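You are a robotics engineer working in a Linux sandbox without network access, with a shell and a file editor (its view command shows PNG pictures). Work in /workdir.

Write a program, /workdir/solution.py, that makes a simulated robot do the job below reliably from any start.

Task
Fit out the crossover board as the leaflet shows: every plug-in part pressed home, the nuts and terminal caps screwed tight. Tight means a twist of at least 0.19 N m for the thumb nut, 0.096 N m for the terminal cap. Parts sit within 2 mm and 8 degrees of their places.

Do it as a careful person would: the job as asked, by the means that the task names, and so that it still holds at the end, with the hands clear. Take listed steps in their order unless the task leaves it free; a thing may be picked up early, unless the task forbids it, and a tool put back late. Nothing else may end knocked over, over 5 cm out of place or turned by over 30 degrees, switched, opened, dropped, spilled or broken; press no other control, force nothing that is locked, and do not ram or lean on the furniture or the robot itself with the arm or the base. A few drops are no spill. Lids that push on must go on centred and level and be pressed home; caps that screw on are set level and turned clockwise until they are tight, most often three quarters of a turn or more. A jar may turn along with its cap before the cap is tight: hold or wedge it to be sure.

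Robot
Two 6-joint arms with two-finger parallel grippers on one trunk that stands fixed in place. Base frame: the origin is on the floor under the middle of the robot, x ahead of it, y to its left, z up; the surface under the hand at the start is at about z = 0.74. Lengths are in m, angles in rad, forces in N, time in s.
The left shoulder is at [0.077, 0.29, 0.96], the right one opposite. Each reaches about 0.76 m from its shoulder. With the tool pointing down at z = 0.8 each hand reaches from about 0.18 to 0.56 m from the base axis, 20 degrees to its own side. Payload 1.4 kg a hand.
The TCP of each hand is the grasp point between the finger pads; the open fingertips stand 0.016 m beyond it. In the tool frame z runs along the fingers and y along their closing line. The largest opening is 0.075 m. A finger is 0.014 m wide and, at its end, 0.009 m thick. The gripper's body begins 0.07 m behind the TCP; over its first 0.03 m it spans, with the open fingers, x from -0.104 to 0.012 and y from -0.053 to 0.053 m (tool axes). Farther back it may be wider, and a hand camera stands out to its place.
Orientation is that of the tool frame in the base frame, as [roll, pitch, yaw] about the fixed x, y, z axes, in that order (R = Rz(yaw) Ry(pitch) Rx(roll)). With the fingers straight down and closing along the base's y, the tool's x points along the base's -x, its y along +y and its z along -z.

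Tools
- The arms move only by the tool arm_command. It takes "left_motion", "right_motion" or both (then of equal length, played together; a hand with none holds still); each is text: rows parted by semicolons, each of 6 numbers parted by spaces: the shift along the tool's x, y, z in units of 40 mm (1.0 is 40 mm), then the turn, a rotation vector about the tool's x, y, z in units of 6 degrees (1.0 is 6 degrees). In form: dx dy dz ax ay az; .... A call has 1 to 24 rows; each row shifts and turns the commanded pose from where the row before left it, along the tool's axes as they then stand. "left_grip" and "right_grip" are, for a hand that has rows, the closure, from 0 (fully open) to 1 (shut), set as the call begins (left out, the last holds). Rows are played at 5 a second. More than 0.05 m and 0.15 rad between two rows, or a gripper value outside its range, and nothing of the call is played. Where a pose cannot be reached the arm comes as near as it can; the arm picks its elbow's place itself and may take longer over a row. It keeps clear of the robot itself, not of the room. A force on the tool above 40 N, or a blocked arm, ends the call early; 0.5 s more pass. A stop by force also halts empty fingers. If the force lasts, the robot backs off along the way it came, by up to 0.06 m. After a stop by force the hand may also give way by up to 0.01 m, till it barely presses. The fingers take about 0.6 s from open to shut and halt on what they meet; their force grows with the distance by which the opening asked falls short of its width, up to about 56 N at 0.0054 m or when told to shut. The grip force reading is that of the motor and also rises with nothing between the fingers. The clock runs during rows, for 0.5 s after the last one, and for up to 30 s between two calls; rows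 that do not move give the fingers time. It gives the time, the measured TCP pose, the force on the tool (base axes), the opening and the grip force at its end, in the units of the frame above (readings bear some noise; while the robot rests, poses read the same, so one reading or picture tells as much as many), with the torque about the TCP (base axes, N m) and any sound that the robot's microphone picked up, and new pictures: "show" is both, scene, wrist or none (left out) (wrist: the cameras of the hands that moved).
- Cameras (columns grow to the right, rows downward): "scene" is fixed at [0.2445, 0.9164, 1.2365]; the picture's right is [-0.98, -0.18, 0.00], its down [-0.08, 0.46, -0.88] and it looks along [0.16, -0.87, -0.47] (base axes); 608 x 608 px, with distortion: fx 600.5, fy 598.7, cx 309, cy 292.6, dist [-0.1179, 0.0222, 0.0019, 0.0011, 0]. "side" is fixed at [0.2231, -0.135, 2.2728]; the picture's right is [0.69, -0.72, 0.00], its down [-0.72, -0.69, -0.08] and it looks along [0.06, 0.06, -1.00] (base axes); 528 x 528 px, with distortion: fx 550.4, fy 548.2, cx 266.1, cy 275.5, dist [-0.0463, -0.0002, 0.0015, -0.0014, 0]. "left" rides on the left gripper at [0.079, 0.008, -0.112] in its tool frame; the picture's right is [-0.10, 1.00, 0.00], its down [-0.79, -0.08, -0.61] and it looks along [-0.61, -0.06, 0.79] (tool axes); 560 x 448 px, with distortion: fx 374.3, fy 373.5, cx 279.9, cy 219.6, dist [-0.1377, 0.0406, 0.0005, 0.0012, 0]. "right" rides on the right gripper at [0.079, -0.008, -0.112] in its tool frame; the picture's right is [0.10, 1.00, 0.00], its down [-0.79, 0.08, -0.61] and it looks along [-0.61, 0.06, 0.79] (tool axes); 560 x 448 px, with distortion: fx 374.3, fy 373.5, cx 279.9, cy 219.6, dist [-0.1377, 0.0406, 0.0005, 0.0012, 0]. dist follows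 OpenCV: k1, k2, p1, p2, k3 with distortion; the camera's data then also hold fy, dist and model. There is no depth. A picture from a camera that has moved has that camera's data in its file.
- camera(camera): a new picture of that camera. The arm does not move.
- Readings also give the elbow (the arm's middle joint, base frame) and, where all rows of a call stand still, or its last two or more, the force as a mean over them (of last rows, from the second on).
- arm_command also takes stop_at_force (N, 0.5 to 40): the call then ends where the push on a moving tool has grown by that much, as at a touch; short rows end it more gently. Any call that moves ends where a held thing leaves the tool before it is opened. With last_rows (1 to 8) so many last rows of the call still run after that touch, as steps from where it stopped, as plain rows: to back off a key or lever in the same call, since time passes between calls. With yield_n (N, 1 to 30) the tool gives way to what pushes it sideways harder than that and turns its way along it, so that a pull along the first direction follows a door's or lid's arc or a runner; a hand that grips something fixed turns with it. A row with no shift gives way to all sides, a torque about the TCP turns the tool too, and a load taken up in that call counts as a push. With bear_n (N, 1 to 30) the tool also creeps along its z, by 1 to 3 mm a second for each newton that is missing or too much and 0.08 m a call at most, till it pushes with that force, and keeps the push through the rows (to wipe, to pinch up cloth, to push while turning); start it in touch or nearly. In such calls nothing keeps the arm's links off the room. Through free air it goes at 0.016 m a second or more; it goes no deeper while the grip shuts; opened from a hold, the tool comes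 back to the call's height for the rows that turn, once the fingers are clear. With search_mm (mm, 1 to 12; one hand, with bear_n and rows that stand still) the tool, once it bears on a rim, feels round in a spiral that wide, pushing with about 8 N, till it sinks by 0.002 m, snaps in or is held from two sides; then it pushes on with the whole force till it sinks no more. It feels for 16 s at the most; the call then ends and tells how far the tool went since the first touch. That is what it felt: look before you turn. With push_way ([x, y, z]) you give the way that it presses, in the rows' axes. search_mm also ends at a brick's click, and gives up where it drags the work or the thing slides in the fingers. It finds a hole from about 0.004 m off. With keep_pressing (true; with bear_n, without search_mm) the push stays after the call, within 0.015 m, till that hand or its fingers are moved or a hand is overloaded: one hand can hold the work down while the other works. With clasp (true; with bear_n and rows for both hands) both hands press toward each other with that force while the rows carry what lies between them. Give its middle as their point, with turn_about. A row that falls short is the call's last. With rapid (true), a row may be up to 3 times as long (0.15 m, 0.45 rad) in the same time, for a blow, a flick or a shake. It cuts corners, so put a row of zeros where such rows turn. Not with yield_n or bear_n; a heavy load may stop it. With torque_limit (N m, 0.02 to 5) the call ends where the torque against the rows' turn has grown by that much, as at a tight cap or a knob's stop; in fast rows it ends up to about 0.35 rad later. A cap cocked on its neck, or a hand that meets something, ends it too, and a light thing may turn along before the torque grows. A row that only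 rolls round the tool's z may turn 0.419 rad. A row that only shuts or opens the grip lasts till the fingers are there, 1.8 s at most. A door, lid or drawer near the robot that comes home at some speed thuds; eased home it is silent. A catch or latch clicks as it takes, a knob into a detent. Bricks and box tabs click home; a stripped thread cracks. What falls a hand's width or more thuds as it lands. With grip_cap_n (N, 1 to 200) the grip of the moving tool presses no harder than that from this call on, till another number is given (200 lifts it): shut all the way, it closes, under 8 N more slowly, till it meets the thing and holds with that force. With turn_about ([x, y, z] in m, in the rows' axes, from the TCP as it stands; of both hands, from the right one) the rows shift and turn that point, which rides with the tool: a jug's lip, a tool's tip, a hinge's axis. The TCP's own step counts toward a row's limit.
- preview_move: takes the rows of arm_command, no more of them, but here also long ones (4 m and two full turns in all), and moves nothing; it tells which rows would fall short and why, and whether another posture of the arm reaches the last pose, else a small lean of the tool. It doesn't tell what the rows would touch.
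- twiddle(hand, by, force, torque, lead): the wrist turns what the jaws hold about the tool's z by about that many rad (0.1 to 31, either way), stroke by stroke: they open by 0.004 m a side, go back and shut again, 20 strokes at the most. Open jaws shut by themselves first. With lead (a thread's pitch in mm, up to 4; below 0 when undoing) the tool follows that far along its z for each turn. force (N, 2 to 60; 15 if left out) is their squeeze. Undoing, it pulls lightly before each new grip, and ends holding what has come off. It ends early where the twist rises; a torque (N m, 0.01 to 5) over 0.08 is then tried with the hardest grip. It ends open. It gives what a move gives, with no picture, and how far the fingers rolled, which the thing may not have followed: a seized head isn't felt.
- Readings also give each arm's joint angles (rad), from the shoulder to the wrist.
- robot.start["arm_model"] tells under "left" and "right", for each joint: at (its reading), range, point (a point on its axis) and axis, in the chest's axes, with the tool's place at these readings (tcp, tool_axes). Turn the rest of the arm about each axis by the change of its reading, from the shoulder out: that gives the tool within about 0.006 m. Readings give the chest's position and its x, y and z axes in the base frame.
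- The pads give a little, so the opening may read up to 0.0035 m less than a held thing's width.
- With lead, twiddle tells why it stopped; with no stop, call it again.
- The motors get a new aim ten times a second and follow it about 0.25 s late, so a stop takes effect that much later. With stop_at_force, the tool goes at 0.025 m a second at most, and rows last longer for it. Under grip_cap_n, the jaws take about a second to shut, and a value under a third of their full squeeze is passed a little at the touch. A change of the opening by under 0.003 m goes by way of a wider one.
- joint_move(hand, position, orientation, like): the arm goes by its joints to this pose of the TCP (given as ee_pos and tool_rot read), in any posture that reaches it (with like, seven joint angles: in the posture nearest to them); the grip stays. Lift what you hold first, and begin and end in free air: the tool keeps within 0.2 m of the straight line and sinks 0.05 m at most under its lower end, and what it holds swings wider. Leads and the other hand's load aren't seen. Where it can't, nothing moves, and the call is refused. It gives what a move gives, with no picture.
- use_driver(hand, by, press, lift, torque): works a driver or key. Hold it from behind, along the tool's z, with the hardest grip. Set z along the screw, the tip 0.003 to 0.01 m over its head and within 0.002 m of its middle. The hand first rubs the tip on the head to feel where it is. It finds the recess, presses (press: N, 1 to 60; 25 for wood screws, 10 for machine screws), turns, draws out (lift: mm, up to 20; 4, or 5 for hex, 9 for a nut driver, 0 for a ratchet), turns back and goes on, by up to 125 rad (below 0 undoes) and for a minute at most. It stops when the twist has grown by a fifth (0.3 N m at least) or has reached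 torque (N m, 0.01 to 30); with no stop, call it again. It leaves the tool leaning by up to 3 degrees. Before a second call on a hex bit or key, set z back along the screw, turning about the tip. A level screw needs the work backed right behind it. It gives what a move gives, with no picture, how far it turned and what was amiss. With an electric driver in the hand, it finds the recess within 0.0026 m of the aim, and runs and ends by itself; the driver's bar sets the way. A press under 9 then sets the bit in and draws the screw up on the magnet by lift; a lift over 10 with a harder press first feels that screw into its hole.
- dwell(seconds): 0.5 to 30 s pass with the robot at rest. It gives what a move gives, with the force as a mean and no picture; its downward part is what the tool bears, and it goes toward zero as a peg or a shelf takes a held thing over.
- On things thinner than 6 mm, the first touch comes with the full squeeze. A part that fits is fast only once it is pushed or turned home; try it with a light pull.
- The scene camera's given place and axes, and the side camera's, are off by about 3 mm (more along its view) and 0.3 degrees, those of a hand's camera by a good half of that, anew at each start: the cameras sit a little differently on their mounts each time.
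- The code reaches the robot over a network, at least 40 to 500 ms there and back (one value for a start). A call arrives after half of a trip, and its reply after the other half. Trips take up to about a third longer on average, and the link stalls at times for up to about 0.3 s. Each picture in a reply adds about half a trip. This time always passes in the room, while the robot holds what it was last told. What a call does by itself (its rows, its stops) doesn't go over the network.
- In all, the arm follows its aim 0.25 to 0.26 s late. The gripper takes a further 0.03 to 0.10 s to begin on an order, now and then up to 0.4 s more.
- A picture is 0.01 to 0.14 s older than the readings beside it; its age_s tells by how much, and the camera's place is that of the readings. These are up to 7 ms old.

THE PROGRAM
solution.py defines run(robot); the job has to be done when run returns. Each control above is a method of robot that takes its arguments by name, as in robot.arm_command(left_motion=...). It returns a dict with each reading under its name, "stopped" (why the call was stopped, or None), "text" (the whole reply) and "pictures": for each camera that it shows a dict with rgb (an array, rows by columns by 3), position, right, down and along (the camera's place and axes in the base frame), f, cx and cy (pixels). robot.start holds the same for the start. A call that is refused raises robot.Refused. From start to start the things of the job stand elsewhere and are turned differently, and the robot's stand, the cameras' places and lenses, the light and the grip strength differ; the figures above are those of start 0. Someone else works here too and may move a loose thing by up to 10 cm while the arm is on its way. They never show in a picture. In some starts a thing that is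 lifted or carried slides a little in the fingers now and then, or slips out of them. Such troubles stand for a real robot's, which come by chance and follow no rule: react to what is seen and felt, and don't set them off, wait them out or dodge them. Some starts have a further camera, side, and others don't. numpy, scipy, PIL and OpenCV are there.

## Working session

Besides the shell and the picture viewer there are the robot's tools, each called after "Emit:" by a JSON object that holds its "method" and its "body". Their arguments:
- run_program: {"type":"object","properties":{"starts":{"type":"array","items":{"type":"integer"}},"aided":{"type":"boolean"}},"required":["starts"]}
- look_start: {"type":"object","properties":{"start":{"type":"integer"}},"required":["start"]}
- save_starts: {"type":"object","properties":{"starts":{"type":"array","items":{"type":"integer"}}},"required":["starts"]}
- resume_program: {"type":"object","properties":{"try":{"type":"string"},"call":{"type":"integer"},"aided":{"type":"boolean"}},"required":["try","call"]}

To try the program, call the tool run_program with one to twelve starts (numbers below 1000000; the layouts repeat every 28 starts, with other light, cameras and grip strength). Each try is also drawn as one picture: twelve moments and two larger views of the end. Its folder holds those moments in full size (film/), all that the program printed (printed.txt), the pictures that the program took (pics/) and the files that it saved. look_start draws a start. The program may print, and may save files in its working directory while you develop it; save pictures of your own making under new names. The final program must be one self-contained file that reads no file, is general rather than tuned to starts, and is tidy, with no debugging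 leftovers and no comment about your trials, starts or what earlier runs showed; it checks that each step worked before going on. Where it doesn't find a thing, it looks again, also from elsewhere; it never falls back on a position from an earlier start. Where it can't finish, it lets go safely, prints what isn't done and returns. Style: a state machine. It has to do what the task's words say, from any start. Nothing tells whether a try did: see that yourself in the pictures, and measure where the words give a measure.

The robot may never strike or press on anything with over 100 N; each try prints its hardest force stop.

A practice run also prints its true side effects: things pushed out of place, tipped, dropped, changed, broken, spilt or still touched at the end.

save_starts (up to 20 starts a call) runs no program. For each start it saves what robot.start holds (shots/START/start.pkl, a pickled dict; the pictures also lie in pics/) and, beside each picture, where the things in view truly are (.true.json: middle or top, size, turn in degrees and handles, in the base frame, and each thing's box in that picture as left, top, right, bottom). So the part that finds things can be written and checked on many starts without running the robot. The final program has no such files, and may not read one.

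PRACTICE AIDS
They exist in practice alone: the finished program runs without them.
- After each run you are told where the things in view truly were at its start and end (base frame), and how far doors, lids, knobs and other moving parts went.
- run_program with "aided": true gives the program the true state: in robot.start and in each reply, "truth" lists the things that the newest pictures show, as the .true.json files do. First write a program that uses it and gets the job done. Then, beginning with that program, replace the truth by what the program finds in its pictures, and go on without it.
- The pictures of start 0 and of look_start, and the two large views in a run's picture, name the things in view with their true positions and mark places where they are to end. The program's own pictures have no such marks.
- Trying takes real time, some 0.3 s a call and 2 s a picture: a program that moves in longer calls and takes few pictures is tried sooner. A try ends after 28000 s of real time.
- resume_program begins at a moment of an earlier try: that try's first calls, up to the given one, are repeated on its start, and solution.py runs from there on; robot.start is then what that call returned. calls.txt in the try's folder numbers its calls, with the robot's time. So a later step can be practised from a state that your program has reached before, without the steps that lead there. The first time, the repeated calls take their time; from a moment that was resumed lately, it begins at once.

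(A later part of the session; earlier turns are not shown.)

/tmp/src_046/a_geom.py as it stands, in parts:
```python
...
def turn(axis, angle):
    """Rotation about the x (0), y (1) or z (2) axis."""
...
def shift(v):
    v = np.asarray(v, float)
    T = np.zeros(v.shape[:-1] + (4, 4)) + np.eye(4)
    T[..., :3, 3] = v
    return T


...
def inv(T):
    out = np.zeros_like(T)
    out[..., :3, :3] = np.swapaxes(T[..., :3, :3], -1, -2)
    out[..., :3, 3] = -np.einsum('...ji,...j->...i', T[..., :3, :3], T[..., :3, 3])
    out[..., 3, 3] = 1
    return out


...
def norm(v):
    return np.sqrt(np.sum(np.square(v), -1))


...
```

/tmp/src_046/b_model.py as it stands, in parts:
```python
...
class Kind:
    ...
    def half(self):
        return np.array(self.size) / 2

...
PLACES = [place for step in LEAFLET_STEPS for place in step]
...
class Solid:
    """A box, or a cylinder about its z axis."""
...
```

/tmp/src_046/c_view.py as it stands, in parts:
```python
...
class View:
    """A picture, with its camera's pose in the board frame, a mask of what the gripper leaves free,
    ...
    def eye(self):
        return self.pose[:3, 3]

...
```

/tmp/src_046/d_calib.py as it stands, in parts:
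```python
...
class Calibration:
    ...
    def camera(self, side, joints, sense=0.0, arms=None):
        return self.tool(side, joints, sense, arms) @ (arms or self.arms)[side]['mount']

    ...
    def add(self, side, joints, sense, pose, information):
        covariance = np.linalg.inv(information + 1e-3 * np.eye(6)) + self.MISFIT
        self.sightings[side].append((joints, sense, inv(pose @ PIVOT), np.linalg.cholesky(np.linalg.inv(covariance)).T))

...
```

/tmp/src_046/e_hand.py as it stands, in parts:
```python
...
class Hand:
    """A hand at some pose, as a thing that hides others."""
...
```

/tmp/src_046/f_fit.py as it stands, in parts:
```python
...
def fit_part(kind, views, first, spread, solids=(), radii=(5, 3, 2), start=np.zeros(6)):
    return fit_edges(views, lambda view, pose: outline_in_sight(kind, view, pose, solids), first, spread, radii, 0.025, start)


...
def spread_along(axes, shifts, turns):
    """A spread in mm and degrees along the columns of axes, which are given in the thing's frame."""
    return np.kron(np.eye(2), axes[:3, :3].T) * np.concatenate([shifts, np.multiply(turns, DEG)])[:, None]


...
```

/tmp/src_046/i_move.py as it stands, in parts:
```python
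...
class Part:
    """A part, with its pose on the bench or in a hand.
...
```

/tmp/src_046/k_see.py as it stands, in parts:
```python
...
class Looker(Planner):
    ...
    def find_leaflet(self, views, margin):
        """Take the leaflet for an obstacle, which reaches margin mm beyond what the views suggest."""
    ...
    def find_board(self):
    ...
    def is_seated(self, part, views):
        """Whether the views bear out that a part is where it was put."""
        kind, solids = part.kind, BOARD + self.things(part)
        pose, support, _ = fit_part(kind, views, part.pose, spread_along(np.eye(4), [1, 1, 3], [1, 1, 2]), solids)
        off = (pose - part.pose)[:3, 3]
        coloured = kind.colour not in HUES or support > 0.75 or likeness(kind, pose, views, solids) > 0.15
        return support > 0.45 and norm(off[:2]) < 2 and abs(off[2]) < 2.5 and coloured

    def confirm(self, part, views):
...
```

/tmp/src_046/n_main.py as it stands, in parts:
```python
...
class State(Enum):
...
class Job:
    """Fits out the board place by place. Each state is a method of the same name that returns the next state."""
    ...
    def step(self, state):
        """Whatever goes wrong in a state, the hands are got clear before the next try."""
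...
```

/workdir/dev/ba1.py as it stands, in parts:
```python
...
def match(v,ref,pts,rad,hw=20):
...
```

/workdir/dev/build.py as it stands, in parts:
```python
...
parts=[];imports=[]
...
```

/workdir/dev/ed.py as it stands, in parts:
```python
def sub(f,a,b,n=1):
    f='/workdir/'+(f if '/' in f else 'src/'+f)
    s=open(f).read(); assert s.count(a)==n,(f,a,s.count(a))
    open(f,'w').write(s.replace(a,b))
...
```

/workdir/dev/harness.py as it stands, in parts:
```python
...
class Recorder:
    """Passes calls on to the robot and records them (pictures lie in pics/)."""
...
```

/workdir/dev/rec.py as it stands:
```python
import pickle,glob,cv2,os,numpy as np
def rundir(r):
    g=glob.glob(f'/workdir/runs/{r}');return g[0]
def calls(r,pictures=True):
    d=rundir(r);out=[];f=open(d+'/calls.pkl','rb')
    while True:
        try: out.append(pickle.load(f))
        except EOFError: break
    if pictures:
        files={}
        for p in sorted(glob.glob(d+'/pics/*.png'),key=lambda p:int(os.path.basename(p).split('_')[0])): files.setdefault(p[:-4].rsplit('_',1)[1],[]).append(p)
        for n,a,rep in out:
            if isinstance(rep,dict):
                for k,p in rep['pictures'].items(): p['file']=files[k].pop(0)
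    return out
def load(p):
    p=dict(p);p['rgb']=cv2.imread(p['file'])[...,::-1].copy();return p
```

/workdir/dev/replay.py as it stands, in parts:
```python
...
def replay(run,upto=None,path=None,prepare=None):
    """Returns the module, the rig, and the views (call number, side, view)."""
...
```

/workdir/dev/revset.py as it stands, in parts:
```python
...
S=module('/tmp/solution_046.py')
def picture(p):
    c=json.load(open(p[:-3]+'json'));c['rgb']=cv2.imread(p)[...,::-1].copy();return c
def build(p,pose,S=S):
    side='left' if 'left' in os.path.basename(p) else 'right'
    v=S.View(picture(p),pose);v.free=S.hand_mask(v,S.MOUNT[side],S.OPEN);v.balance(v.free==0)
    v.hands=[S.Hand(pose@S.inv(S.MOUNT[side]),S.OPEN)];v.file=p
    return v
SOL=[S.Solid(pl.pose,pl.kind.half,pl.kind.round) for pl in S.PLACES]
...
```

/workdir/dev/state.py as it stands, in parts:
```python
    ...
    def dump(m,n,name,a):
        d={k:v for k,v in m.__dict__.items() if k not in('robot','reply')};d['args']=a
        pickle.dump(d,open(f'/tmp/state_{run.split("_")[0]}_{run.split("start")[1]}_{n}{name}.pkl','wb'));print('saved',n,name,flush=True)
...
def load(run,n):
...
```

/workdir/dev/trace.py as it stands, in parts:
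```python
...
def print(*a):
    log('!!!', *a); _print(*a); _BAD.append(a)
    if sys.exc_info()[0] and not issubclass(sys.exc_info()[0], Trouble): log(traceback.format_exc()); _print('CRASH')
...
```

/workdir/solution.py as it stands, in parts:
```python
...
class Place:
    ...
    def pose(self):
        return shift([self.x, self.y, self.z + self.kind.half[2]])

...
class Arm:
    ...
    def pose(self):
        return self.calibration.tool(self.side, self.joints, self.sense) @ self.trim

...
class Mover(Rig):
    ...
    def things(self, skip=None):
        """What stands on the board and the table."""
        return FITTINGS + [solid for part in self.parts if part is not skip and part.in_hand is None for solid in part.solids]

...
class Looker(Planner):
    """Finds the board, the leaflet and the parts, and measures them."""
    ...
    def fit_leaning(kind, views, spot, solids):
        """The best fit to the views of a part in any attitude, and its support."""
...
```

View /workdir/dev/t.png

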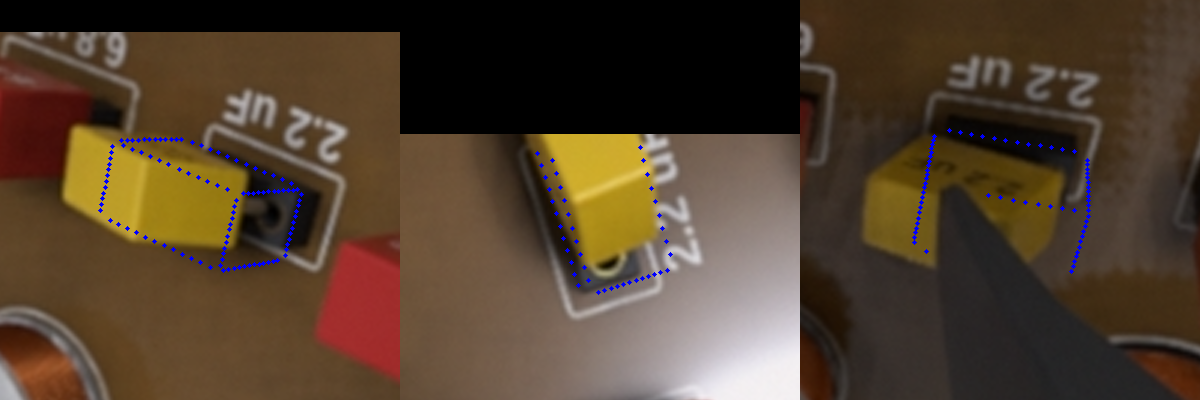

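```bash
cd /workdir && sed -n 957,1032p solution.py; cat runs/039_start*/log.txt runs/040_start*/log.txt | grep "    seen" | python -c "
import sys,re,collections,numpy as np
D=collections.defaultdict(list)
for l in sys.stdin:
    m=re.match(r'\s+seen (.{5,6}?) +(True|False) (\d+) ([\d.]+)',l)
    if m: D[(m[1],min(int(m[3]),2))].append(float(m[4]))
for k in sorted(D): print(k,len(D[k]),np.percentile(D[k],[0,3,10,25,50]).round(2))
"
cat > dev/seatset.py <<'E'
"""Saves what is_seated saw in a recorded run: python dev/seatset.py 040_start151"""
import sys,pickle;sys.path.insert(0,'/workdir/dev')
from replay import *
for run in sys.argv[1:]:
    out=[]
    def prepare(S,R):
        old=S.Looker.is_seated
        def new(m,part,views):
            o=old(m,part,views)
            out.append(dict(n=R.n,run=run,kind=part.kind.name,pose=part.pose.copy(),ok=o,review=sys._getframe(2).f_code.co_name=='review',
              solids=[(s.pose,s.half,s.round) for s in S.BOARD+m.things(part)],
              views=[dict(file=v.file,pose=v.pose,free=np.packbits(v.free),gains=v.gains,hands=[(h.pose,h.opening) for h in v.hands]) for v in views]))
            return o
        S.Looker.is_seated=new
    replay(run,prepare=prepare)
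    pickle.dump(out,open(f'/tmp/seat_{run}.pkl','wb'));print(run,len(out),flush=True)
E
export OMP_NUM_THREADS=1; ls runs | grep ^040 | timeout 560 xargs -P2 -n1 python dev/seatset.py 2>&1 | grep -v "^[A-Z_]*:" | tail -20
```

```text
def edge_maps(view, middle, zoom, size):
    """How strong an edge of each of eight directions is near each pixel of a scaled square of the picture."""
    span = int(size / zoom) + 1
    patch = cv2.resize(cv2.getRectSubPix(view.rgb, (span, span), tuple(middle)), (size, size), interpolation=cv2.INTER_AREA)
    light = cv2.GaussianBlur(np.log(patch.astype(np.float32) + 25), (0, 0), 0.8)
    gx, gy = (cv2.Sobel(light, cv2.CV_32F, *order, scale=0.25) for order in ((1, 0), (0, 1)))
    strength = [norm(gx * np.float32(np.cos(a)) + gy * np.float32(np.sin(a))) for a in np.arange(8) * np.pi / 8]
    maps = [np.maximum(strength[k] - 1.5 * strength[k - 4] - 0.012, 0) for k in range(8)]
    return np.array([cv2.GaussianBlur(cv2.dilate(m / (m + 0.05), np.ones((3, 3))), (0, 0), 1.0) for m in maps]), size / span


def outline_scores(kind, views, poses, moves, solids, grain=1.6):
    """How well the part's outline meets edges in the views, for each of the poses shifted by each of the moves.

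    The pictures are looked at with grain pixels to the mm at most."""
    centre = poses[:, :3, 3].mean(0)
    total, weights = np.zeros((len(poses), len(moves))), np.full(len(poses), 1e-6)
    for view in views:
        strokes, facing = part_outline(kind, apply(inv(poses), view.eye[None])[:, 0])
        points = apply(poses, strokes[:, :, [1, 4]].reshape(len(poses), -1, 3)).reshape(len(poses), -1, 2, 3)
        uv, middle, scale = view.project(points), view.project(centre), view.scale(centre)
        along = uv[:, :, 1] - uv[:, :, 0]
        weight = (facing[:, :, [1, 4]] & view.sees(uv)) * np.minimum(norm(along) / scale, 6)[..., None]
        for solid in solids:
            if solid.distance(centre) < 50:
                weight[weight > 0] *= ~solid.hides(view.eye, points[weight > 0], -2.5)
        if not weight.any() or middle[0] < -200:
            continue
        direction = np.round(np.arctan2(along[..., 0], -along[..., 1]) / (np.pi / 8)).astype(int) % 8
        steps, zoom = view.project(centre + moves) - middle, min(grain / scale, 1)
        size = 2 * int(zoom * (1.3 * scale * (norm(kind.half) + 10) + np.abs(steps).max())) + 1
        maps, zoom = edge_maps(view, middle, zoom, size)
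        cells, steps = np.round(zoom * (uv - middle)).astype(int) + size // 2, np.round(zoom * steps).astype(int) @ [1, size]
        index = ((direction[..., None] * size + cells[..., 1]) * size + cells[..., 0]).reshape(len(poses), -1)
        weight = weight.reshape(len(poses), -1).astype(np.float32)
        steps, back = np.unique(steps, return_inverse=True)
        for k in range(len(poses)):
            used = weight[k] > 0
            total[k] += (maps.take(index[k, used] + steps[:, None], mode='clip') @ weight[k, used])[back]
        weights += weight.sum(1)
    return total / (weights + 0.15 * np.median(weights))[:, None]


def leaning_poses(kind, centre):
    """Turns in all directions, as far as the body's outline tells them apart."""
    steps = np.arange(-110 * (kind is CAN), 110)
    axes = turn(2, steps * np.pi * (3 - np.sqrt(5))) @ turn(1, np.arccos((steps + 0.5) / 110))
    rolls = turn(2, np.zeros(1) if kind.round else np.arange(0, 180, 13.9) * DEG)
    return shift(centre) @ (axes[:, None] @ rolls).reshape(-1, 4, 4)


def resting_poses(kind, x, y, level):
    """The ways in which a part can rest on a level surface, as far as its body's outline tells them apart."""
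    sides = [turn(1, np.pi / 2)] + [turn(0, np.pi / 2)] * (not kind.round) + [turn(1, -np.pi / 2), turn(1, np.pi)] * (kind is CAN)
    poses = []
    for side in sides + [np.eye(4)]:
        yaws = np.zeros(1) if kind.round and abs(side[2, 2]) > 0.9 else np.arange(0, 180, 7.5) * DEG
        poses += list(shift([x, y, level + np.abs(side[2, :3]) @ kind.half]) @ turn(2, yaws) @ side)
    return np.array(poses)


def spread_along(axes, shifts, turns):
    """A spread in mm and degrees along the columns of axes, which are given in the thing's frame."""
    return np.kron(np.eye(2), axes[:3, :3].T) * np.concatenate([shifts, np.multiply(turns, DEG)])[:, None]


def best_few(poses, moves, scores, count):
    chosen = np.argsort(-scores.max(1))[:count]
    return shift(moves[scores[chosen].argmax(1)]) @ poses[chosen]


def square_grid(reach, step, heights=(0,)):
    line = np.arange(-round(reach / step), round(reach / step) + 1) * step
    return np.stack(np.meshgrid(line, line, heights), -1).reshape(-1, 3).astype(float)


('black', 1) 48 [0.67 0.68 0.72 0.74 0.76]
('black', 2) 28 [0.65 0.69 0.72 0.76 0.78]
('box ca', 1) 24 [0.66 0.67 0.67 0.69 0.74]
('box ca', 2) 26 [0.69 0.7  0.72 0.77 0.79]
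('can ca', 1) 24 [0.69 0.74 0.79 0.8  0.84]
('can ca', 2) 26 [0.79 0.82 0.84 0.87 0.88]
('cement', 1) 48 [0.64 0.66 0.7  0.74 0.77]
('cement', 2) 50 [0.67 0.68 0.71 0.74 0.78]
('film c', 1) 48 [0.59 0.65 0.66 0.7  0.74]
('film c', 2) 50 [0.68 0.71 0.73 0.76 0.78]
('large', 1) 24 [0.66 0.66 0.68 0.71 0.73]
('large', 2) 25 [0.73 0.73 0.74 0.75 0.77]
('link p', 1) 24 [0.61 0.66 0.68 0.7  0.74]
('link p', 2) 25 [0.71 0.72 0.73 0.76 0.8 ]
('load p', 1) 24 [0.64 0.66 0.68 0.7  0.74]
('load p', 2) 25 [0.65 0.66 0.74 0.76 0.79]
('medium', 1) 24 [0.56 0.62 0.67 0.7  0.72]
('medium', 2) 25 [0.72 0.73 0.73 0.76 0.77]
('power', 1) 24 [0.62 0.64 0.7  0.73 0.76]
('power', 2) 26 [0.   0.5  0.69 0.72 0.77]
('red te', 1) 48 [0.36 0.64 0.71 0.73 0.75]
('red te', 2) 28 [0.66 0.67 0.7  0.73 0.76]
('small', 1) 24 [0.61 0.63 0.64 0.66 0.72]
('small', 2) 25 [0.6  0.66 0.69 0.72 0.73]
('thumb', 1) 144 [0.62 0.67 0.69 0.74 0.78]
('thumb', 2) 83 [0.61 0.68 0.74 0.77 0.8 ]
('tweete', 1) 24 [0.61 0.62 0.66 0.68 0.72]
('tweete', 2) 25 [0.59 0.62 0.64 0.7  0.77]
040_start151 42
040_start152 42
040_start154 41
040_start153 42
040_start156 41
040_start155 43
040_start157 42
040_start159 41
040_start160 42
040_start161 41
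040_start162 41
040_start163 42
```

```bash
cd /workdir && cat > dev/t162.py <<'E'
import sys,pickle,glob,time;sys.path.insert(0,'dev')
from revset import *
import revset
from numpy.linalg import norm
DEG=S.DEG
def views_of(e):
    V=[]
    for w in e['views']:
        v=S.View(picture(w['file']),w['pose']);v.free=np.unpackbits(w['free']).reshape(v.rgb.shape[:2]);v.gains=w['gains'];v.hands=[S.Hand(*h) for h in w['hands']];V.append(v)
    return V
def tipped(kind,end,angle):
    pivot=S.shift([0,end*kind.pitch/2,-kind.half[2]])
    return pivot@S.turn(0,-end*angle*DEG)@S.inv(pivot)
def loose(kind):
    return [S.shift([0,0,z]) for z in (4,7.5)]+[S.shift([0,0,1])@tipped(kind,e,a) for e in (1,-1) for a in (14,28)]
def judge(kind,pose,V,solids):
    p,s,_=S.fit_part(kind,V,pose,S.spread_along(np.eye(4),[1,1,3],[1,1,2]),solids);off=(p-pose)[:3,3]
    old=s>0.45 and norm(off[:2])<2 and abs(off[2])<2.5
    r=0
    for L in loose(kind):
        q,t,_=S.fit_part(kind,V,pose@L,S.spread_along(np.eye(4),[1.5,1.5,2],[5,2,3]),solids)
        if norm((q-p)[:3,3])>2.5 or q[:3,2]@pose[:3,2]<np.cos(8*DEG): r=max(r,t)
    return old,s,r
if __name__=='__main__':
  K={k.name:k for k in S.KINDS};out=[]
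  for f in sorted(glob.glob('/tmp/seat_040*.pkl'))[int(sys.argv[1])::2]:
    for e in pickle.load(open(f,'rb')):
        kind=K[e['kind']]
        if not kind.pitch or not e['views']: continue
        V=views_of(e);solids=[S.Solid(*s) for s in e['solids']]
        cases={'true':np.eye(4)}
        if e['review']:
            cases|={'up4':S.shift([0,0,3.5]),'up7':S.shift([0,0,6.5]),'tipA10':tipped(kind,1,11),'tipB20':tipped(kind,-1,20),'tipA33':tipped(kind,1,33)}
        for name,L in cases.items():
            t=time.time();out.append((e['run'],e['n'],kind.name,e['review'],len(V),name,*judge(kind,e['pose']@S.inv(L),V,solids),time.time()-t))
  pickle.dump(out,open(f'/tmp/judge{sys.argv[1]}.pkl','wb'))
E
export OMP_NUM_THREADS=1; time (python dev/t162.py 0 & python dev/t162.py 1; wait); cat > dev/t163.py <<'E'
import pickle,numpy as np
O=pickle.load(open('/tmp/judge0.pkl','rb'))+pickle.load(open('/tmp/judge1.pkl','rb'))
for rev,name in [(False,'true'),(True,'true'),(True,'up4'),(True,'up7'),(True,'tipA10'),(True,'tipB20'),(True,'tipA33')]:
    A=np.array([o[6:] for o in O if o[3]==rev and o[5]==name],float);old,s,r,t=A.T;old=old>0
    print(rev,name,len(A),'old',old.sum(),'s>.55',(old&(s>.55)).sum(),'rival',[(old&(r<s+m)).sum() for m in (0,.03,.05,.08)],'r-s',np.percentile(r-s,[0,5,50,95,100]).round(2),'t',t.mean().round(2))
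for o in O:
    if o[5]=='true' and (not o[6] or o[8]>o[7]-0.02): print(o[:7],np.round(o[7:9],2))
E
python dev/t163.py | sed 's/np.int64//g'; cat > dev/t164.py <<'E'
import sys;sys.path.insert(0,'dev')
from t162 import *
R=pickle.load(open('/tmp/rev_046_start181.pkl','rb'))
V=[build(p,pose) for p,pose,g in R if pose is not None]
pl=[p for p in S.PLACES if p.kind is S.BOX][0]
solids=S.BOARD+[s for s,q in zip(SOL,S.PLACES) if q is not pl]
for views in (V[:2],V[:1],V[1:2],V[2:3],V[:3]): print(judge(pl.kind,pl.pose,views,solids))
E
python dev/t164.py
```

```text
False true 120 old 120 s>.55 120 rival [(94), (112), (116), (120)] r-s [-0.47 -0.26 -0.07  0.04  0.07] t 0.06
True true 120 old 120 s>.55 120 rival [(116), (120), (120), (120)] r-s [-0.56 -0.4  -0.21 -0.02  0.02] t 0.1
True up4 120 old 19 s>.55 18 rival [(13), (17), (17), (18)] r-s [-0.54 -0.42 -0.22 -0.    0.18] t 0.1
True up7 120 old 40 s>.55 20 rival [(1), (3), (4), (4)] r-s [-0.37 -0.32 -0.02  0.37  0.51] t 0.1
True tipA10 120 old 94 s>.55 41 rival [(1), (2), (2), (3)] r-s [-0.06  0.07  0.27  0.46  0.53] t 0.1
True tipB20 120 old 77 s>.55 25 rival [(2), (4), (8), (12)] r-s [-0.07  0.04  0.24  0.4   0.45] t 0.1
True tipA33 120 old 36 s>.55 1 rival [(0), (2), (4), (7)] r-s [0.01 0.06 0.29 0.45 0.58] t 0.1
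('040_start151', 522, 'box capacitor', False, 1, 'true', np.True_) [0.76 0.75]
('040_start151', 770, 'tweeter fuse', False, 1, 'true', np.True_) [0.73 0.79]
('040_start153', 639, 'box capacitor', False, 1, 'true', np.True_) [0.75 0.74]
('040_start153', 883, 'tweeter fuse', False, 1, 'true', np.True_) [0.68 0.68]
('040_start153', 924, 'power resistor', True, 2, 'true', np.True_) [0.82 0.82]
('040_start157', 742, 'cement resistor', False, 1, 'true', np.True_) [0.78 0.77]
('040_start160', 516, 'film capacitor', False, 1, 'true', np.True_) [0.79 0.8 ]
('040_start160', 581, 'box capacitor', False, 1, 'true', np.True_) [0.67 0.72]
('040_start160', 758, 'cement resistor', False, 1, 'true', np.True_) [0.66 0.68]
('040_start160', 838, 'power resistor', True, 2, 'true', np.True_) [0.76 0.77]
('040_start162', 445, 'film capacitor', False, 1, 'true', np.True_) [0.72 0.7 ]
('040_start162', 600, 'link plug', False, 1, 'true', np.True_) [0.74 0.75]
('040_start162', 662, 'power resistor', False, 1, 'true', np.True_) [0.76 0.77]
('040_start162', 749, 'tweeter fuse', False, 1, 'true', np.True_) [0.69 0.73]
('040_start162', 789, 'load plug', False, 1, 'true', np.True_) [0.76 0.76]
('040_start162', 792, 'power resistor', True, 2, 'true', np.True_) [0.77 0.78]
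('040_start152', 446, 'film capacitor', False, 1, 'true', np.True_) [0.66 0.71]
('040_start154', 440, 'film capacitor', False, 1, 'true', np.True_) [0.65 0.67]
('040_start154', 555, 'box capacitor', False, 1, 'true', np.True_) [0.74 0.76]
('040_start154', 698, 'link plug', False, 1, 'true', np.True_) [0.79 0.8 ]
('040_start154', 822, 'tweeter fuse', False, 1, 'true', np.True_) [0.66 0.68]
('040_start154', 853, 'load plug', False, 1, 'true', np.True_) [0.68 0.7 ]
('040_start154', 856, 'power resistor', True, 2, 'true', np.True_) [0.77 0.75]
('040_start156', 502, 'film capacitor', False, 1, 'true', np.True_) [0.74 0.76]
('040_start156', 587, 'box capacitor', False, 1, 'true', np.True_) [0.8 0.8]
('040_start156', 636, 'can capacitor', False, 1, 'true', np.True_) [0.89 0.89]
('040_start156', 688, 'link plug', False, 1, 'true', np.True_) [0.78 0.8 ]
('040_start156', 765, 'cement resistor', False, 1, 'true', np.True_) [0.86 0.86]
('040_start156', 863, 'tweeter fuse', False, 1, 'true', np.True_) [0.68 0.72]
('040_start159', 588, 'link plug', False, 1, 'true', np.True_) [0.71 0.69]
('040_start159', 761, 'tweeter fuse', False, 1, 'true', np.True_) [0.62 0.69]
('040_start159', 794, 'power resistor', True, 2, 'true', np.True_) [0.7  0.72]
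('040_start161', 454, 'film capacitor', False, 1, 'true', np.True_) [0.76 0.81]
('040_start161', 601, 'link plug', False, 1, 'true', np.True_) [0.73 0.72]
('040_start161', 665, 'power resistor', False, 1, 'true', np.True_) [0.84 0.83]
('040_start161', 783, 'load plug', False, 1, 'true', np.True_) [0.73 0.8 ]
('040_start161', 786, 'power resistor', True, 2, 'true', np.True_) [0.75 0.74]
('040_start163', 593, 'can capacitor', False, 1, 'true', np.True_) [0.76 0.76]
('040_start163', 645, 'link plug', False, 1, 'true', np.True_) [0.61 0.62]
('040_start163', 798, 'tweeter fuse', False, 1, 'true', np.True_) [0.67 0.7 ]
('040_start163', 830, 'load plug', False, 1, 'true', np.True_) [0.74 0.73]
(np.True_, np.float64(0.5058022846806791), np.float64(0.5802293620682122))
(np.False_, np.float64(0.444686710361212), np.float64(0.7506301862926396))
(np.True_, np.float64(0.47454913868417864), np.float64(0.6033553439485533))
(np.True_, np.float64(0.574973279273287), np.float64(0.6771559108384619))
(np.True_, np.float64(0.5239534548024961), np.float64(0.5057837778415252))
real	0m41.221s
user	1m20.952s
sys	0m0.191s
```

```bash
cd /workdir && sed -n 2834,2922p solution.py; cat > dev/t164.py <<'E'
import sys;sys.path.insert(0,'dev')
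from t162 import *
R=pickle.load(open('/tmp/rev_046_start181.pkl','rb'))
V=[build(p,pose) for p,pose,g in R if pose is not None]
pl=[p for p in S.PLACES if p.kind is S.BOX][0]
solids=S.BOARD+[s for s,q in zip(SOL,S.PLACES) if q is not pl]
for views in (V[:2],V[:3]):
    p,s=S.Looker.fit_leaning(pl.kind,views,pl.pose[:3,3],solids)
    print(round(s,2),(p-pl.pose)[:3,3].round(1),p[:3,2].round(2),p[:3,1].round(2))
    for e in (1,):
      for a in (12,24,36,48):
        for sp in ([5,2,3],[8,5,5]):
          q,t,_=S.fit_part(pl.kind,views,pl.pose@S.shift([0,0,1])@tipped(pl.kind,-e,a),S.spread_along(np.eye(4),[1.5,1.5,2],sp),solids)
          print('  ',a,sp,round(t,2),(q-pl.pose)[:3,3].round(1),q[:3,2].round(2))
E
python dev/t164.py
```

```text
    def choose(self):
        """Go on with the first open place in the leaflet's order; a nut needs its coil."""
        self.part = None
        for self.place in PLACES:
            below = [place for place in PLACES if (place.x, place.y) == (self.place.x, self.place.y) and place.z < self.place.z]
            if self.place not in self.done and self.failures[self.place] < MOST_FAILURES and self.done.issuperset(below):
                return State.TIGHTEN if self.rig.filled(self.place) else State.LOCATE
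        self.place = None
        return State.REVIEW

    def locate(self):
        """Take a close look at a part for the place, above all at one that lies loose on the board."""
        rig, kind = self.rig, self.place.kind
        parts = [part for part in rig.loose() if part.kind is kind or (part.kind is LOOKALIKES.get(kind) and not part.sure)]
        if not parts:
            return State.SEARCH
        self.part = part = min(parts, key=lambda part: (part.kind is not kind, part.failures - 5 * part.on_board, -part.score))
        if not rig.inspect(part):
            rig.parts.remove(part)
            rig.mistaken.append((part.kind, part.pose[:3, 3]))
            rig.last_seen = part.pose[:3, 3]
            return State.SEARCH
        self.looked_nearby, self.sweeps = False, 0
        if part.kind is not kind:
            part.sure = True
            return State.LOCATE
        off = (part.pose - self.place.pose)[:3, 3]
        if norm(off[:2]) > 2 or part.pose[2, 2] < 0.99 or off[2] > (self.place.lift - 2 if kind.torque else 2):
            return State.PICK
        part.place, part.rough = self.place, False
        if not kind.torque:
            self.done.add(self.place)
        return State.CHOOSE

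    def search(self):
        """Look around where a part was last seen; if that is not known, or has been of no use, look over the whole bench,
        and every third time where it may have rolled onto the next one."""
        rig, spot = self.rig, self.rig.last_seen
        if spot is None:
            rig.mistaken.clear()
        self.looked_nearby, rig.last_seen = spot is not None and not self.looked_nearby, None
        if self.looked_nearby:
            self.failures[self.place] += 1
            area = np.clip(np.clip(spot[:2], *BENCH) + [[-140], [140]], *BENCH)
        else:
            self.failures[self.place] += 2
            self.sweeps += 1
            area = BENCH if self.sweeps % 3 else EDGE_OF_NEXT_BENCH
        rig.take_stock(area, rig.survey(area, []))
        return State.CHOOSE

    def pick(self):
        """Take the part up; if it cannot be reached, move the nearest one away."""
        rig, self.passes = self.rig, 0
        way, _ = rig.best_way(self.part, self.place)
        start = way[0] if way else rig.best_shift(self.part)
        if start is None:
            middle = self.part.pose[:3, 3]
            others = [part for part in rig.loose() if part is not self.part and norm(part.pose[:3, 3] - middle) < 90]
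            self.part = min(others, key=lambda part: norm(part.pose[:3, 3] - middle) + 30 * part.failures, default=None)
            start = self.part and rig.inspect(self.part) and rig.best_shift(self.part)
        if not start:
            raise Trouble(f'the {self.place.kind.name} cannot be reached')
        rig.pick_up(start[0], self.part, start[1])
        if not way:
            return State.SET_DOWN
        return State.DECIDE if self.part.steady and self.part.oriented else State.EXAMINE

    def examine(self):
        self.rig.examine(self.rig.holder)
        return State.DECIDE if self.part.steady else State.SET_DOWN

    def decide(self):
        """Fit the part from the present grasp if that will do; else pass it to the other hand, or lay it aside."""
        rig, arm, part = self.rig, self.rig.holder, self.part
        most = max(4 - self.passes, 0) if part.kind.pitch or part.in_hand[2, 2] > -0.6 else 0
        way = rig.plan_way(self.place, {arm: Grasps(part.kind, inv(part.in_hand)[None])}, min(most, 3))[0]
        if way is None:
            return State.SET_DOWN
        if len(way) == 1:
            return State.FIT if part.oriented else State.EXAMINE
        self.passes += 1
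        rig.hand_over(arm, way[1][1])
        return State.DECIDE if part.steady else State.EXAMINE

    def set_down(self):
        self.failures[self.place] += 1
        self.rig.lay_aside(self.rig.holder)
        return State.CHOOSE
0.68 [ 0.3 -9.   2. ] [-0.02 -0.35  0.94] [-0.08  0.94  0.34]
   12 [5, 2, 3] 0.58 [ 0.  -2.9  3.5] [-0.03 -0.21  0.98]
   12 [8, 5, 5] 0.55 [ 0.  -2.9  3.5] [-0.03 -0.21  0.98]
   24 [5, 2, 3] 0.54 [ 0.2 -3.9  2.6] [-0.01 -0.42  0.91]
   24 [8, 5, 5] 0.49 [ 0.2 -3.7  2.6] [-0.01 -0.43  0.9 ]
   36 [5, 2, 3] 0.55 [ 0.2 -8.2  2. ] [-0.01 -0.47  0.88]
   36 [8, 5, 5] 0.64 [ 0.1 -8.6  2.1] [-0.01 -0.44  0.9 ]
   48 [5, 2, 3] 0.4 [  0.5 -10.6   2.5] [ 0.01 -0.74  0.67]
   48 [8, 5, 5] 0.44 [  0.5 -10.4   2.1] [ 0.04 -0.77  0.64]
0.67 [-0.7 -6.7  5.2] [-0.01 -0.42  0.91] [-0.11  0.9   0.42]
   12 [5, 2, 3] 0.47 [-0.2 -2.7  4.4] [-0.01 -0.2   0.98]
   12 [8, 5, 5] 0.47 [-0.1 -2.9  4.1] [-0.03 -0.2   0.98]
   24 [5, 2, 3] 0.44 [ 0.2 -5.9  3. ] [-0.02 -0.35  0.93]
   24 [8, 5, 5] 0.48 [ 0.2 -5.8  3.4] [-0.03 -0.28  0.96]
   36 [5, 2, 3] 0.49 [ 0.5 -6.7  2.4] [ 0.01 -0.53  0.85]
   36 [8, 5, 5] 0.52 [ 0.5 -6.7  2.8] [ 0.03 -0.52  0.85]
   48 [5, 2, 3] 0.42 [  0.4 -10.5   2.1] [ 0.01 -0.71  0.71]
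   48 [8, 5, 5] 0.45 [  0.5 -10.5   1.8] [ 0.02 -0.72  0.69]
```

```bash
cd /workdir && cat > dev/t165.py <<'E'
import sys;sys.path.insert(0,'dev')
from t162 import *
def judge(kind,pose,V,solids):
    p,s,_=S.fit_part(kind,V,pose,S.spread_along(np.eye(4),[1,1,3],[1,1,2]),solids);off=(p-pose)[:3,3]
    old=s>0.45 and norm(off[:2])<2 and abs(off[2])<2.5
    if not old: return old,s,0,0,0
    q,r=S.Looker.fit_leaning(kind,V,pose[:3,3],solids)
    return old,s,r,norm((q-p)[:3,3]),norm((q-pose)[:3,3])
K={k.name:k for k in S.KINDS};out=[]
for f in sorted(glob.glob('/tmp/seat_040*.pkl'))[int(sys.argv[1])::2]:
    for e in pickle.load(open(f,'rb')):
        kind=K[e['kind']]
        if not kind.pitch or not e['views']: continue
        V=views_of(e);solids=[S.Solid(*s) for s in e['solids']]
        cases={'true':np.eye(4)}
        if e['review']:
            cases|={'up7':S.shift([0,0,6.5]),'tipA10':tipped(kind,1,11),'tipB20':tipped(kind,-1,20),'tipA33':tipped(kind,1,33)}
        for name,L in cases.items():
            t=time.time();out.append((e['run'],e['n'],kind.name,e['review'],len(V),name,*judge(kind,e['pose']@S.inv(L),V,solids),time.time()-t))
pickle.dump(out,open(f'/tmp/judgeL{sys.argv[1]}.pkl','wb'))
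E
export OMP_NUM_THREADS=1; time (python dev/t165.py 0 & python dev/t165.py 1; wait); cat > dev/t166.py <<'E'
import pickle,numpy as np
O=pickle.load(open('/tmp/judgeL0.pkl','rb'))+pickle.load(open('/tmp/judgeL1.pkl','rb'))
for rev,name in [(False,'true'),(True,'true'),(True,'up7'),(True,'tipA10'),(True,'tipB20'),(True,'tipA33')]:
    A=np.array([o[6:] for o in O if o[3]==rev and o[5]==name],float);old,s,r,d,e,t=A.T;old=old>0
    print(rev,name,len(A),'old',old.sum(),'margin only',[int((old&(r<s+m)).sum()) for m in (.05,.08,.1,.13)],'or near',[int((old&((r<s+m)|(e<2))).sum()) for m in (0,.03,.05,.08,.1)],'r-s',np.percentile((r-s)[old],[0,5,50,95,100]).round(2),'t',t[old].mean().round(2))
for o in O:
    if o[5]=='true' and (not o[6] or (o[8]>o[7]+0.03 and o[10]>2)): print(o[:6],np.round(o[7:11],2))
E
python dev/t166.py
```

```text
False true 120 old 120 margin only [90, 103, 112, 115] or near [43, 73, 91, 103, 112] r-s [-0.18 -0.08  0.02  0.11  0.19] t 0.24
True true 120 old 120 margin only [114, 118, 119, 120] or near [108, 116, 117, 119, 120] r-s [-0.16 -0.08  0.01  0.05  0.11] t 0.44
True up7 120 old 40 margin only [3, 5, 5, 9] or near [3, 3, 3, 5, 5] r-s [-0.04 -0.    0.26  0.34  0.35] t 0.42
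True tipA10 120 old 94 margin only [2, 2, 3, 3] or near [11, 12, 12, 12, 13] r-s [0.01 0.15 0.26 0.35 0.42] t 0.45
True tipB20 120 old 77 margin only [0, 2, 3, 4] or near [1, 1, 1, 3, 4] r-s [0.06 0.14 0.28 0.38 0.44] t 0.45
True tipA33 120 old 36 margin only [1, 1, 1, 1] or near [0, 1, 1, 1, 1] r-s [0.01 0.15 0.34 0.41 0.43] t 0.43
('040_start151', 522, 'box capacitor', False, 1, 'true') [0.76 0.81 4.32 4.19]
('040_start151', 668, 'power resistor', False, 1, 'true') [ 0.74  0.8  13.78 15.35]
('040_start153', 584, 'film capacitor', False, 1, 'true') [ 0.74  0.77 10.44 10.77]
('040_start153', 639, 'box capacitor', False, 1, 'true') [ 0.75  0.81 17.39 17.29]
('040_start153', 745, 'link plug', False, 1, 'true') [0.69 0.72 3.57 3.5 ]
('040_start153', 776, 'cement resistor', False, 1, 'true') [0.74 0.8  7.74 7.64]
('040_start153', 807, 'power resistor', False, 1, 'true') [0.74 0.78 3.29 3.29]
('040_start153', 849, 'cement resistor', False, 1, 'true') [0.74 0.78 6.46 6.49]
('040_start153', 883, 'tweeter fuse', False, 1, 'true') [ 0.68  0.79 12.24 12.29]
('040_start153', 926, 'tweeter fuse', True, 2, 'true') [0.7  0.78 2.03 2.19]
('040_start155', 561, 'box capacitor', False, 1, 'true') [0.75 0.79 7.07 7.12]
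('040_start157', 503, 'film capacitor', False, 1, 'true') [ 0.72  0.81 10.39 10.45]
('040_start157', 697, 'power resistor', False, 1, 'true') [0.65 0.73 8.75 8.68]
('040_start157', 811, 'tweeter fuse', True, 2, 'true') [0.72 0.75 3.05 2.39]
('040_start160', 516, 'film capacitor', False, 1, 'true') [ 0.79  0.85 10.62 10.44]
('040_start160', 548, 'film capacitor', False, 1, 'true') [0.73 0.77 6.33 6.45]
('040_start160', 581, 'box capacitor', False, 1, 'true') [0.67 0.85 2.72 2.64]
('040_start160', 617, 'can capacitor', False, 1, 'true') [0.69 0.84 6.79 6.83]
('040_start160', 758, 'cement resistor', False, 1, 'true') [ 0.66  0.76 14.14 14.3 ]
('040_start160', 801, 'tweeter fuse', False, 1, 'true') [0.67 0.83 3.53 3.12]
('040_start162', 410, 'film capacitor', False, 1, 'true') [ 0.76  0.8  10.2  10.39]
('040_start162', 445, 'film capacitor', False, 1, 'true') [ 0.72  0.77 12.65 12.58]
('040_start162', 600, 'link plug', False, 1, 'true') [ 0.74  0.79 13.74 14.24]
('040_start162', 662, 'power resistor', False, 1, 'true') [0.76 0.85 5.98 6.57]
('040_start162', 749, 'tweeter fuse', False, 1, 'true') [ 0.69  0.73 13.7  13.71]
('040_start152', 446, 'film capacitor', False, 1, 'true') [ 0.66  0.76 14.67 14.82]
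('040_start152', 592, 'link plug', False, 1, 'true') [ 0.7   0.76 11.71 11.77]
('040_start152', 659, 'power resistor', False, 1, 'true') [0.7  0.74 6.34 5.82]
('040_start152', 693, 'cement resistor', False, 1, 'true') [ 0.78  0.83  9.94 10.43]
('040_start154', 405, 'film capacitor', False, 1, 'true') [0.72 0.79 7.36 6.96]
('040_start154', 440, 'film capacitor', False, 1, 'true') [ 0.65  0.74 13.87 13.5 ]
('040_start154', 822, 'tweeter fuse', False, 1, 'true') [ 0.66  0.81 14.72 14.48]
('040_start154', 853, 'load plug', False, 1, 'true') [0.68 0.75 7.01 6.8 ]
('040_start156', 502, 'film capacitor', False, 1, 'true') [ 0.74  0.83 11.52 11.69]
('040_start156', 863, 'tweeter fuse', False, 1, 'true') [ 0.68  0.79 14.89 14.73]
('040_start159', 436, 'film capacitor', False, 1, 'true') [0.77 0.82 3.77 3.52]
('040_start159', 501, 'box capacitor', False, 1, 'true') [0.73 0.82 4.25 4.44]
('040_start159', 588, 'link plug', False, 1, 'true') [0.71 0.75 6.74 6.71]
('040_start159', 761, 'tweeter fuse', False, 1, 'true') [ 0.62  0.81 12.64 12.46]
('040_start159', 794, 'power resistor', True, 2, 'true') [0.7  0.77 2.51 2.45]
('040_start161', 417, 'film capacitor', False, 1, 'true') [0.75 0.78 7.24 6.91]
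('040_start161', 484, 'box capacitor', False, 1, 'true') [0.8  0.85 5.35 5.63]
('040_start161', 553, 'can capacitor', False, 1, 'true') [0.8  0.84 2.91 3.04]
('040_start161', 783, 'load plug', False, 1, 'true') [ 0.73  0.77 17.85 18.17]
('040_start163', 445, 'film capacitor', False, 1, 'true') [0.68 0.78 5.38 4.83]
('040_start163', 488, 'film capacitor', False, 1, 'true') [0.68 0.71 9.73 9.48]
('040_start163', 645, 'link plug', False, 1, 'true') [0.61 0.71 4.79 4.79]
('040_start163', 679, 'cement resistor', False, 1, 'true') [ 0.71  0.74 11.08 11.17]
('040_start163', 798, 'tweeter fuse', False, 1, 'true') [0.67 0.76 5.16 4.92]
('040_start163', 830, 'load plug', False, 1, 'true') [0.74 0.82 8.54 8.59]
('040_start163', 839, 'load plug', True, 2, 'true') [0.66 0.71 2.26 2.19]
real	1m41.539s
user	3m9.226s
sys	0m5.459s
```

```bash
cd /workdir && python - <<'E'
import sys;sys.path.insert(0,'dev')
from ed import sub
sub('src/k_see.py','''        """Whether the views bear out that a part is where it was put."""''','''        """Whether the views bear out that a part is where it was put, and not rather that it leans out of its socket."""''',1)
sub('src/k_see.py','''        return support > 0.45 and norm(off[:2]) < 2 and abs(off[2]) < 2.5 and coloured
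''','''        if support < 0.45 or norm(off[:2]) > 2 or abs(off[2]) > 2.5 or not coloured:
            return False
        return not kind.pitch or self.fit_leaning(kind, views, part.pose[:3, 3], solids)[1] < support + 0.1
''',1)
E
diff -r src /tmp/src_046 | grep -v pycache; cat dev/resume_can.py; tail -22 runs/046_start181/calls.txt | tr '\n' ';'; sed -n 2796,2833p solution.py
```

```text
diff -r src/k_see.py /tmp/src_046/k_see.py
258c258
<         """Whether the views bear out that a part is where it was put, and not rather that it leans out of its socket."""
---
>         """Whether the views bear out that a part is where it was put."""
263,265c263
<         if support < 0.45 or norm(off[:2]) > 2 or abs(off[2]) > 2.5 or not coloured:
<             return False
<         return not kind.pitch or self.fit_leaning(kind, views, part.pose[:3, 3], solids)[1] < support + 0.1
---
>         return support > 0.45 and norm(off[:2]) < 2 and abs(off[2]) < 2.5 and coloured
def run(robot):
    robot.start['pictures'] = {c: robot.camera(camera=c)['pictures'][c] for c in ('left', 'right', 'scene')}
    job = Job(Recorder(robot)); rig = job.rig
    for place in PLACES:
        if place.kind is not CAN:
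            part = Part(place.kind, place.pose); part.place = place; part.sure = True
            rig.parts.append(part); job.done.add(place)
    rig.find_leaflet(rig.find_board(), 10); job.surveyed = True; job.sweeps = 2
    state = State.CHOOSE
    while state is not State.END: state = job.step(state)
994 2494.3 s arm_command;995 2494.7 s camera;996 2500.4 s arm_command;997 2500.7 s camera;998 2504.4 s arm_command;999 2506.1 s arm_command;1000 2507.9 s arm_command;1001 2509.6 s arm_command;1002 2510.7 s arm_command;1003 2512.7 s arm_command;1004 2513.8 s joint_move;1005 2518.1 s arm_command;1006 2518.3 s camera;1007 2521.4 s arm_command;1008 2522.7 s joint_move;1009 2524.4 s arm_command;1010 2527.7 s arm_command;1011 2531.7 s arm_command;1012 2531.9 s camera;1013 2535.0 s arm_command;1014 2536.6 s dwell;1015 2540.6 s arm_command;class Job:
    """Fits out the board place by place. Each state is a method of the same name that returns the next state."""

    def __init__(self, robot):
        self.rig = Fitter(robot)
        self.done, self.failures = set(), Counter()
        self.views, self.surveyed, self.looked_nearby = [], False, False
        self.place = self.part = None
        self.passes = self.sweeps = self.reviews = 0

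    def run(self):
        state = State.FIND_BOARD
        while state is not State.END:
            state = self.step(state)

    def step(self, state):
        """Whatever goes wrong in a state, the hands are got clear before the next try."""
        try:
            return getattr(self, state.name.lower())()
        except Exception as trouble:
            print(f'{state.name}: {trouble}')
            self.failures[self.place] += 1
            if self.part:
                self.part.failures += 1
            return State.RECOVER if self.failures[self.place] < MOST_FAILURES + 4 else State.FINISH

    def find_board(self):
        self.views = self.rig.find_board()
        return State.SURVEY

    def survey(self):
        rig = self.rig
        rig.survey(BENCH, self.views)
        rig.find_leaflet(self.views, 0)
        rig.take_stock(BENCH, self.views)
        self.views, self.surveyed = [], True
        return State.CHOOSE
```

```bash
cd /workdir && cat > dev/resume_review.py <<'E'
def run(robot):
    robot.start['pictures'] = {c: robot.camera(camera=c)['pictures'][c] for c in ('left', 'right', 'scene')}
    job = Job(Recorder(robot)); rig = job.rig
    for place in PLACES:
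        part = Part(place.kind, place.pose); part.place = place; part.sure = True
        rig.parts.append(part); job.done.add(place)
    rig.find_leaflet(rig.find_board(), 10); job.surveyed = True
    state = State.CHOOSE
    while state is not State.END: state = job.step(state)
E
python dev/build.py dev/harness.py dev/trace.py dev/resume_review.py
```

```text
3166 lines
```

Emit:
{"method": "resume_program", "body": {"try": "046_start181", "call": 1015, "aided": true}}

```text
start 181: the program ran to its end; ended at 3018 s after 226 calls; force stops 0; side effects: none; picture: runs/047_start181/film.png
truly, at the start (base frame, m): large coil middle [0.315, -0.487, 0.753], turned -47.0 degrees; medium coil middle [0.541, -0.212, 0.751], turned 43.0 degrees; small coil middle [0.275, -0.052, 0.749], turned 161.0 degrees; film capacitor middle [0.277, 0.225, 0.748], turned -140.0 degrees; box capacitor middle [0.516, 0.129, 0.753], turned -178.0 degrees; film capacitor middle [0.278, 0.294, 0.748], turned 59.0 degrees; can capacitor middle [0.33, 0.194, 0.751], turned -89.0 degrees; cement resistor middle [0.551, 0.354, 0.746], turned -113.0 degrees; power resistor middle [0.43, 0.19, 0.759], turned -90.0 degrees; cement resistor middle [0.516, 0.221, 0.746], turned -47.0 degrees; tweeter fuse middle [0.278, 0.345, 0.745], turned -17.0 degrees; link plug middle [0.286, 0.002, 0.751], turned -80.0 degrees; load plug middle [0.274, 0.391, 0.749], turned -45.0 degrees; thumb nut middle [0.557, -0.077, 0.746], turned -78.0 degrees; thumb nut middle [0.471, -0.216, 0.746], turned -120.0 degrees; thumb nut middle [0.338, -0.203, 0.746], turned 8.0 degrees
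truly, at the end (base frame, m): large coil middle [0.455, 0.124, 0.769], turned 123.0 degrees; medium coil middle [0.456, 0.04, 0.767], turned -130.0 degrees; small coil middle [0.454, -0.035, 0.765], turned 111.0 degrees; film capacitor middle [0.39, 0.135, 0.773], turned -90.0 degrees; box capacitor middle [0.39, 0.085, 0.771], turned -90.0 degrees; film capacitor middle [0.39, 0.035, 0.773], turned -90.0 degrees; can capacitor middle [0.39, -0.015, 0.777], turned -90.0 degrees; cement resistor middle [0.338, 0.135, 0.774], turned -90.0 degrees; power resistor middle [0.338, 0.085, 0.776], turned 90.0 degrees; cement resistor middle [0.338, 0.035, 0.774], turned 90.0 degrees; tweeter fuse middle [0.338, -0.02, 0.771], turned 90.0 degrees; link plug middle [0.39, -0.058, 0.772], turned -90.0 degrees; load plug middle [0.338, -0.085, 0.772], turned 90.0 degrees; thumb nut middle [0.455, 0.125, 0.788], turned -16.0 degrees; thumb nut middle [0.455, -0.035, 0.78], turned 39.0 degrees; thumb nut middle [0.455, 0.04, 0.784], turned 119.0 degrees
REVIEW: the power resistor is not in its place
REVIEW: the can capacitor is not in its place
REVIEW: the load plug is not in its place
REVIEW: the cement resistor is not in its place
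```

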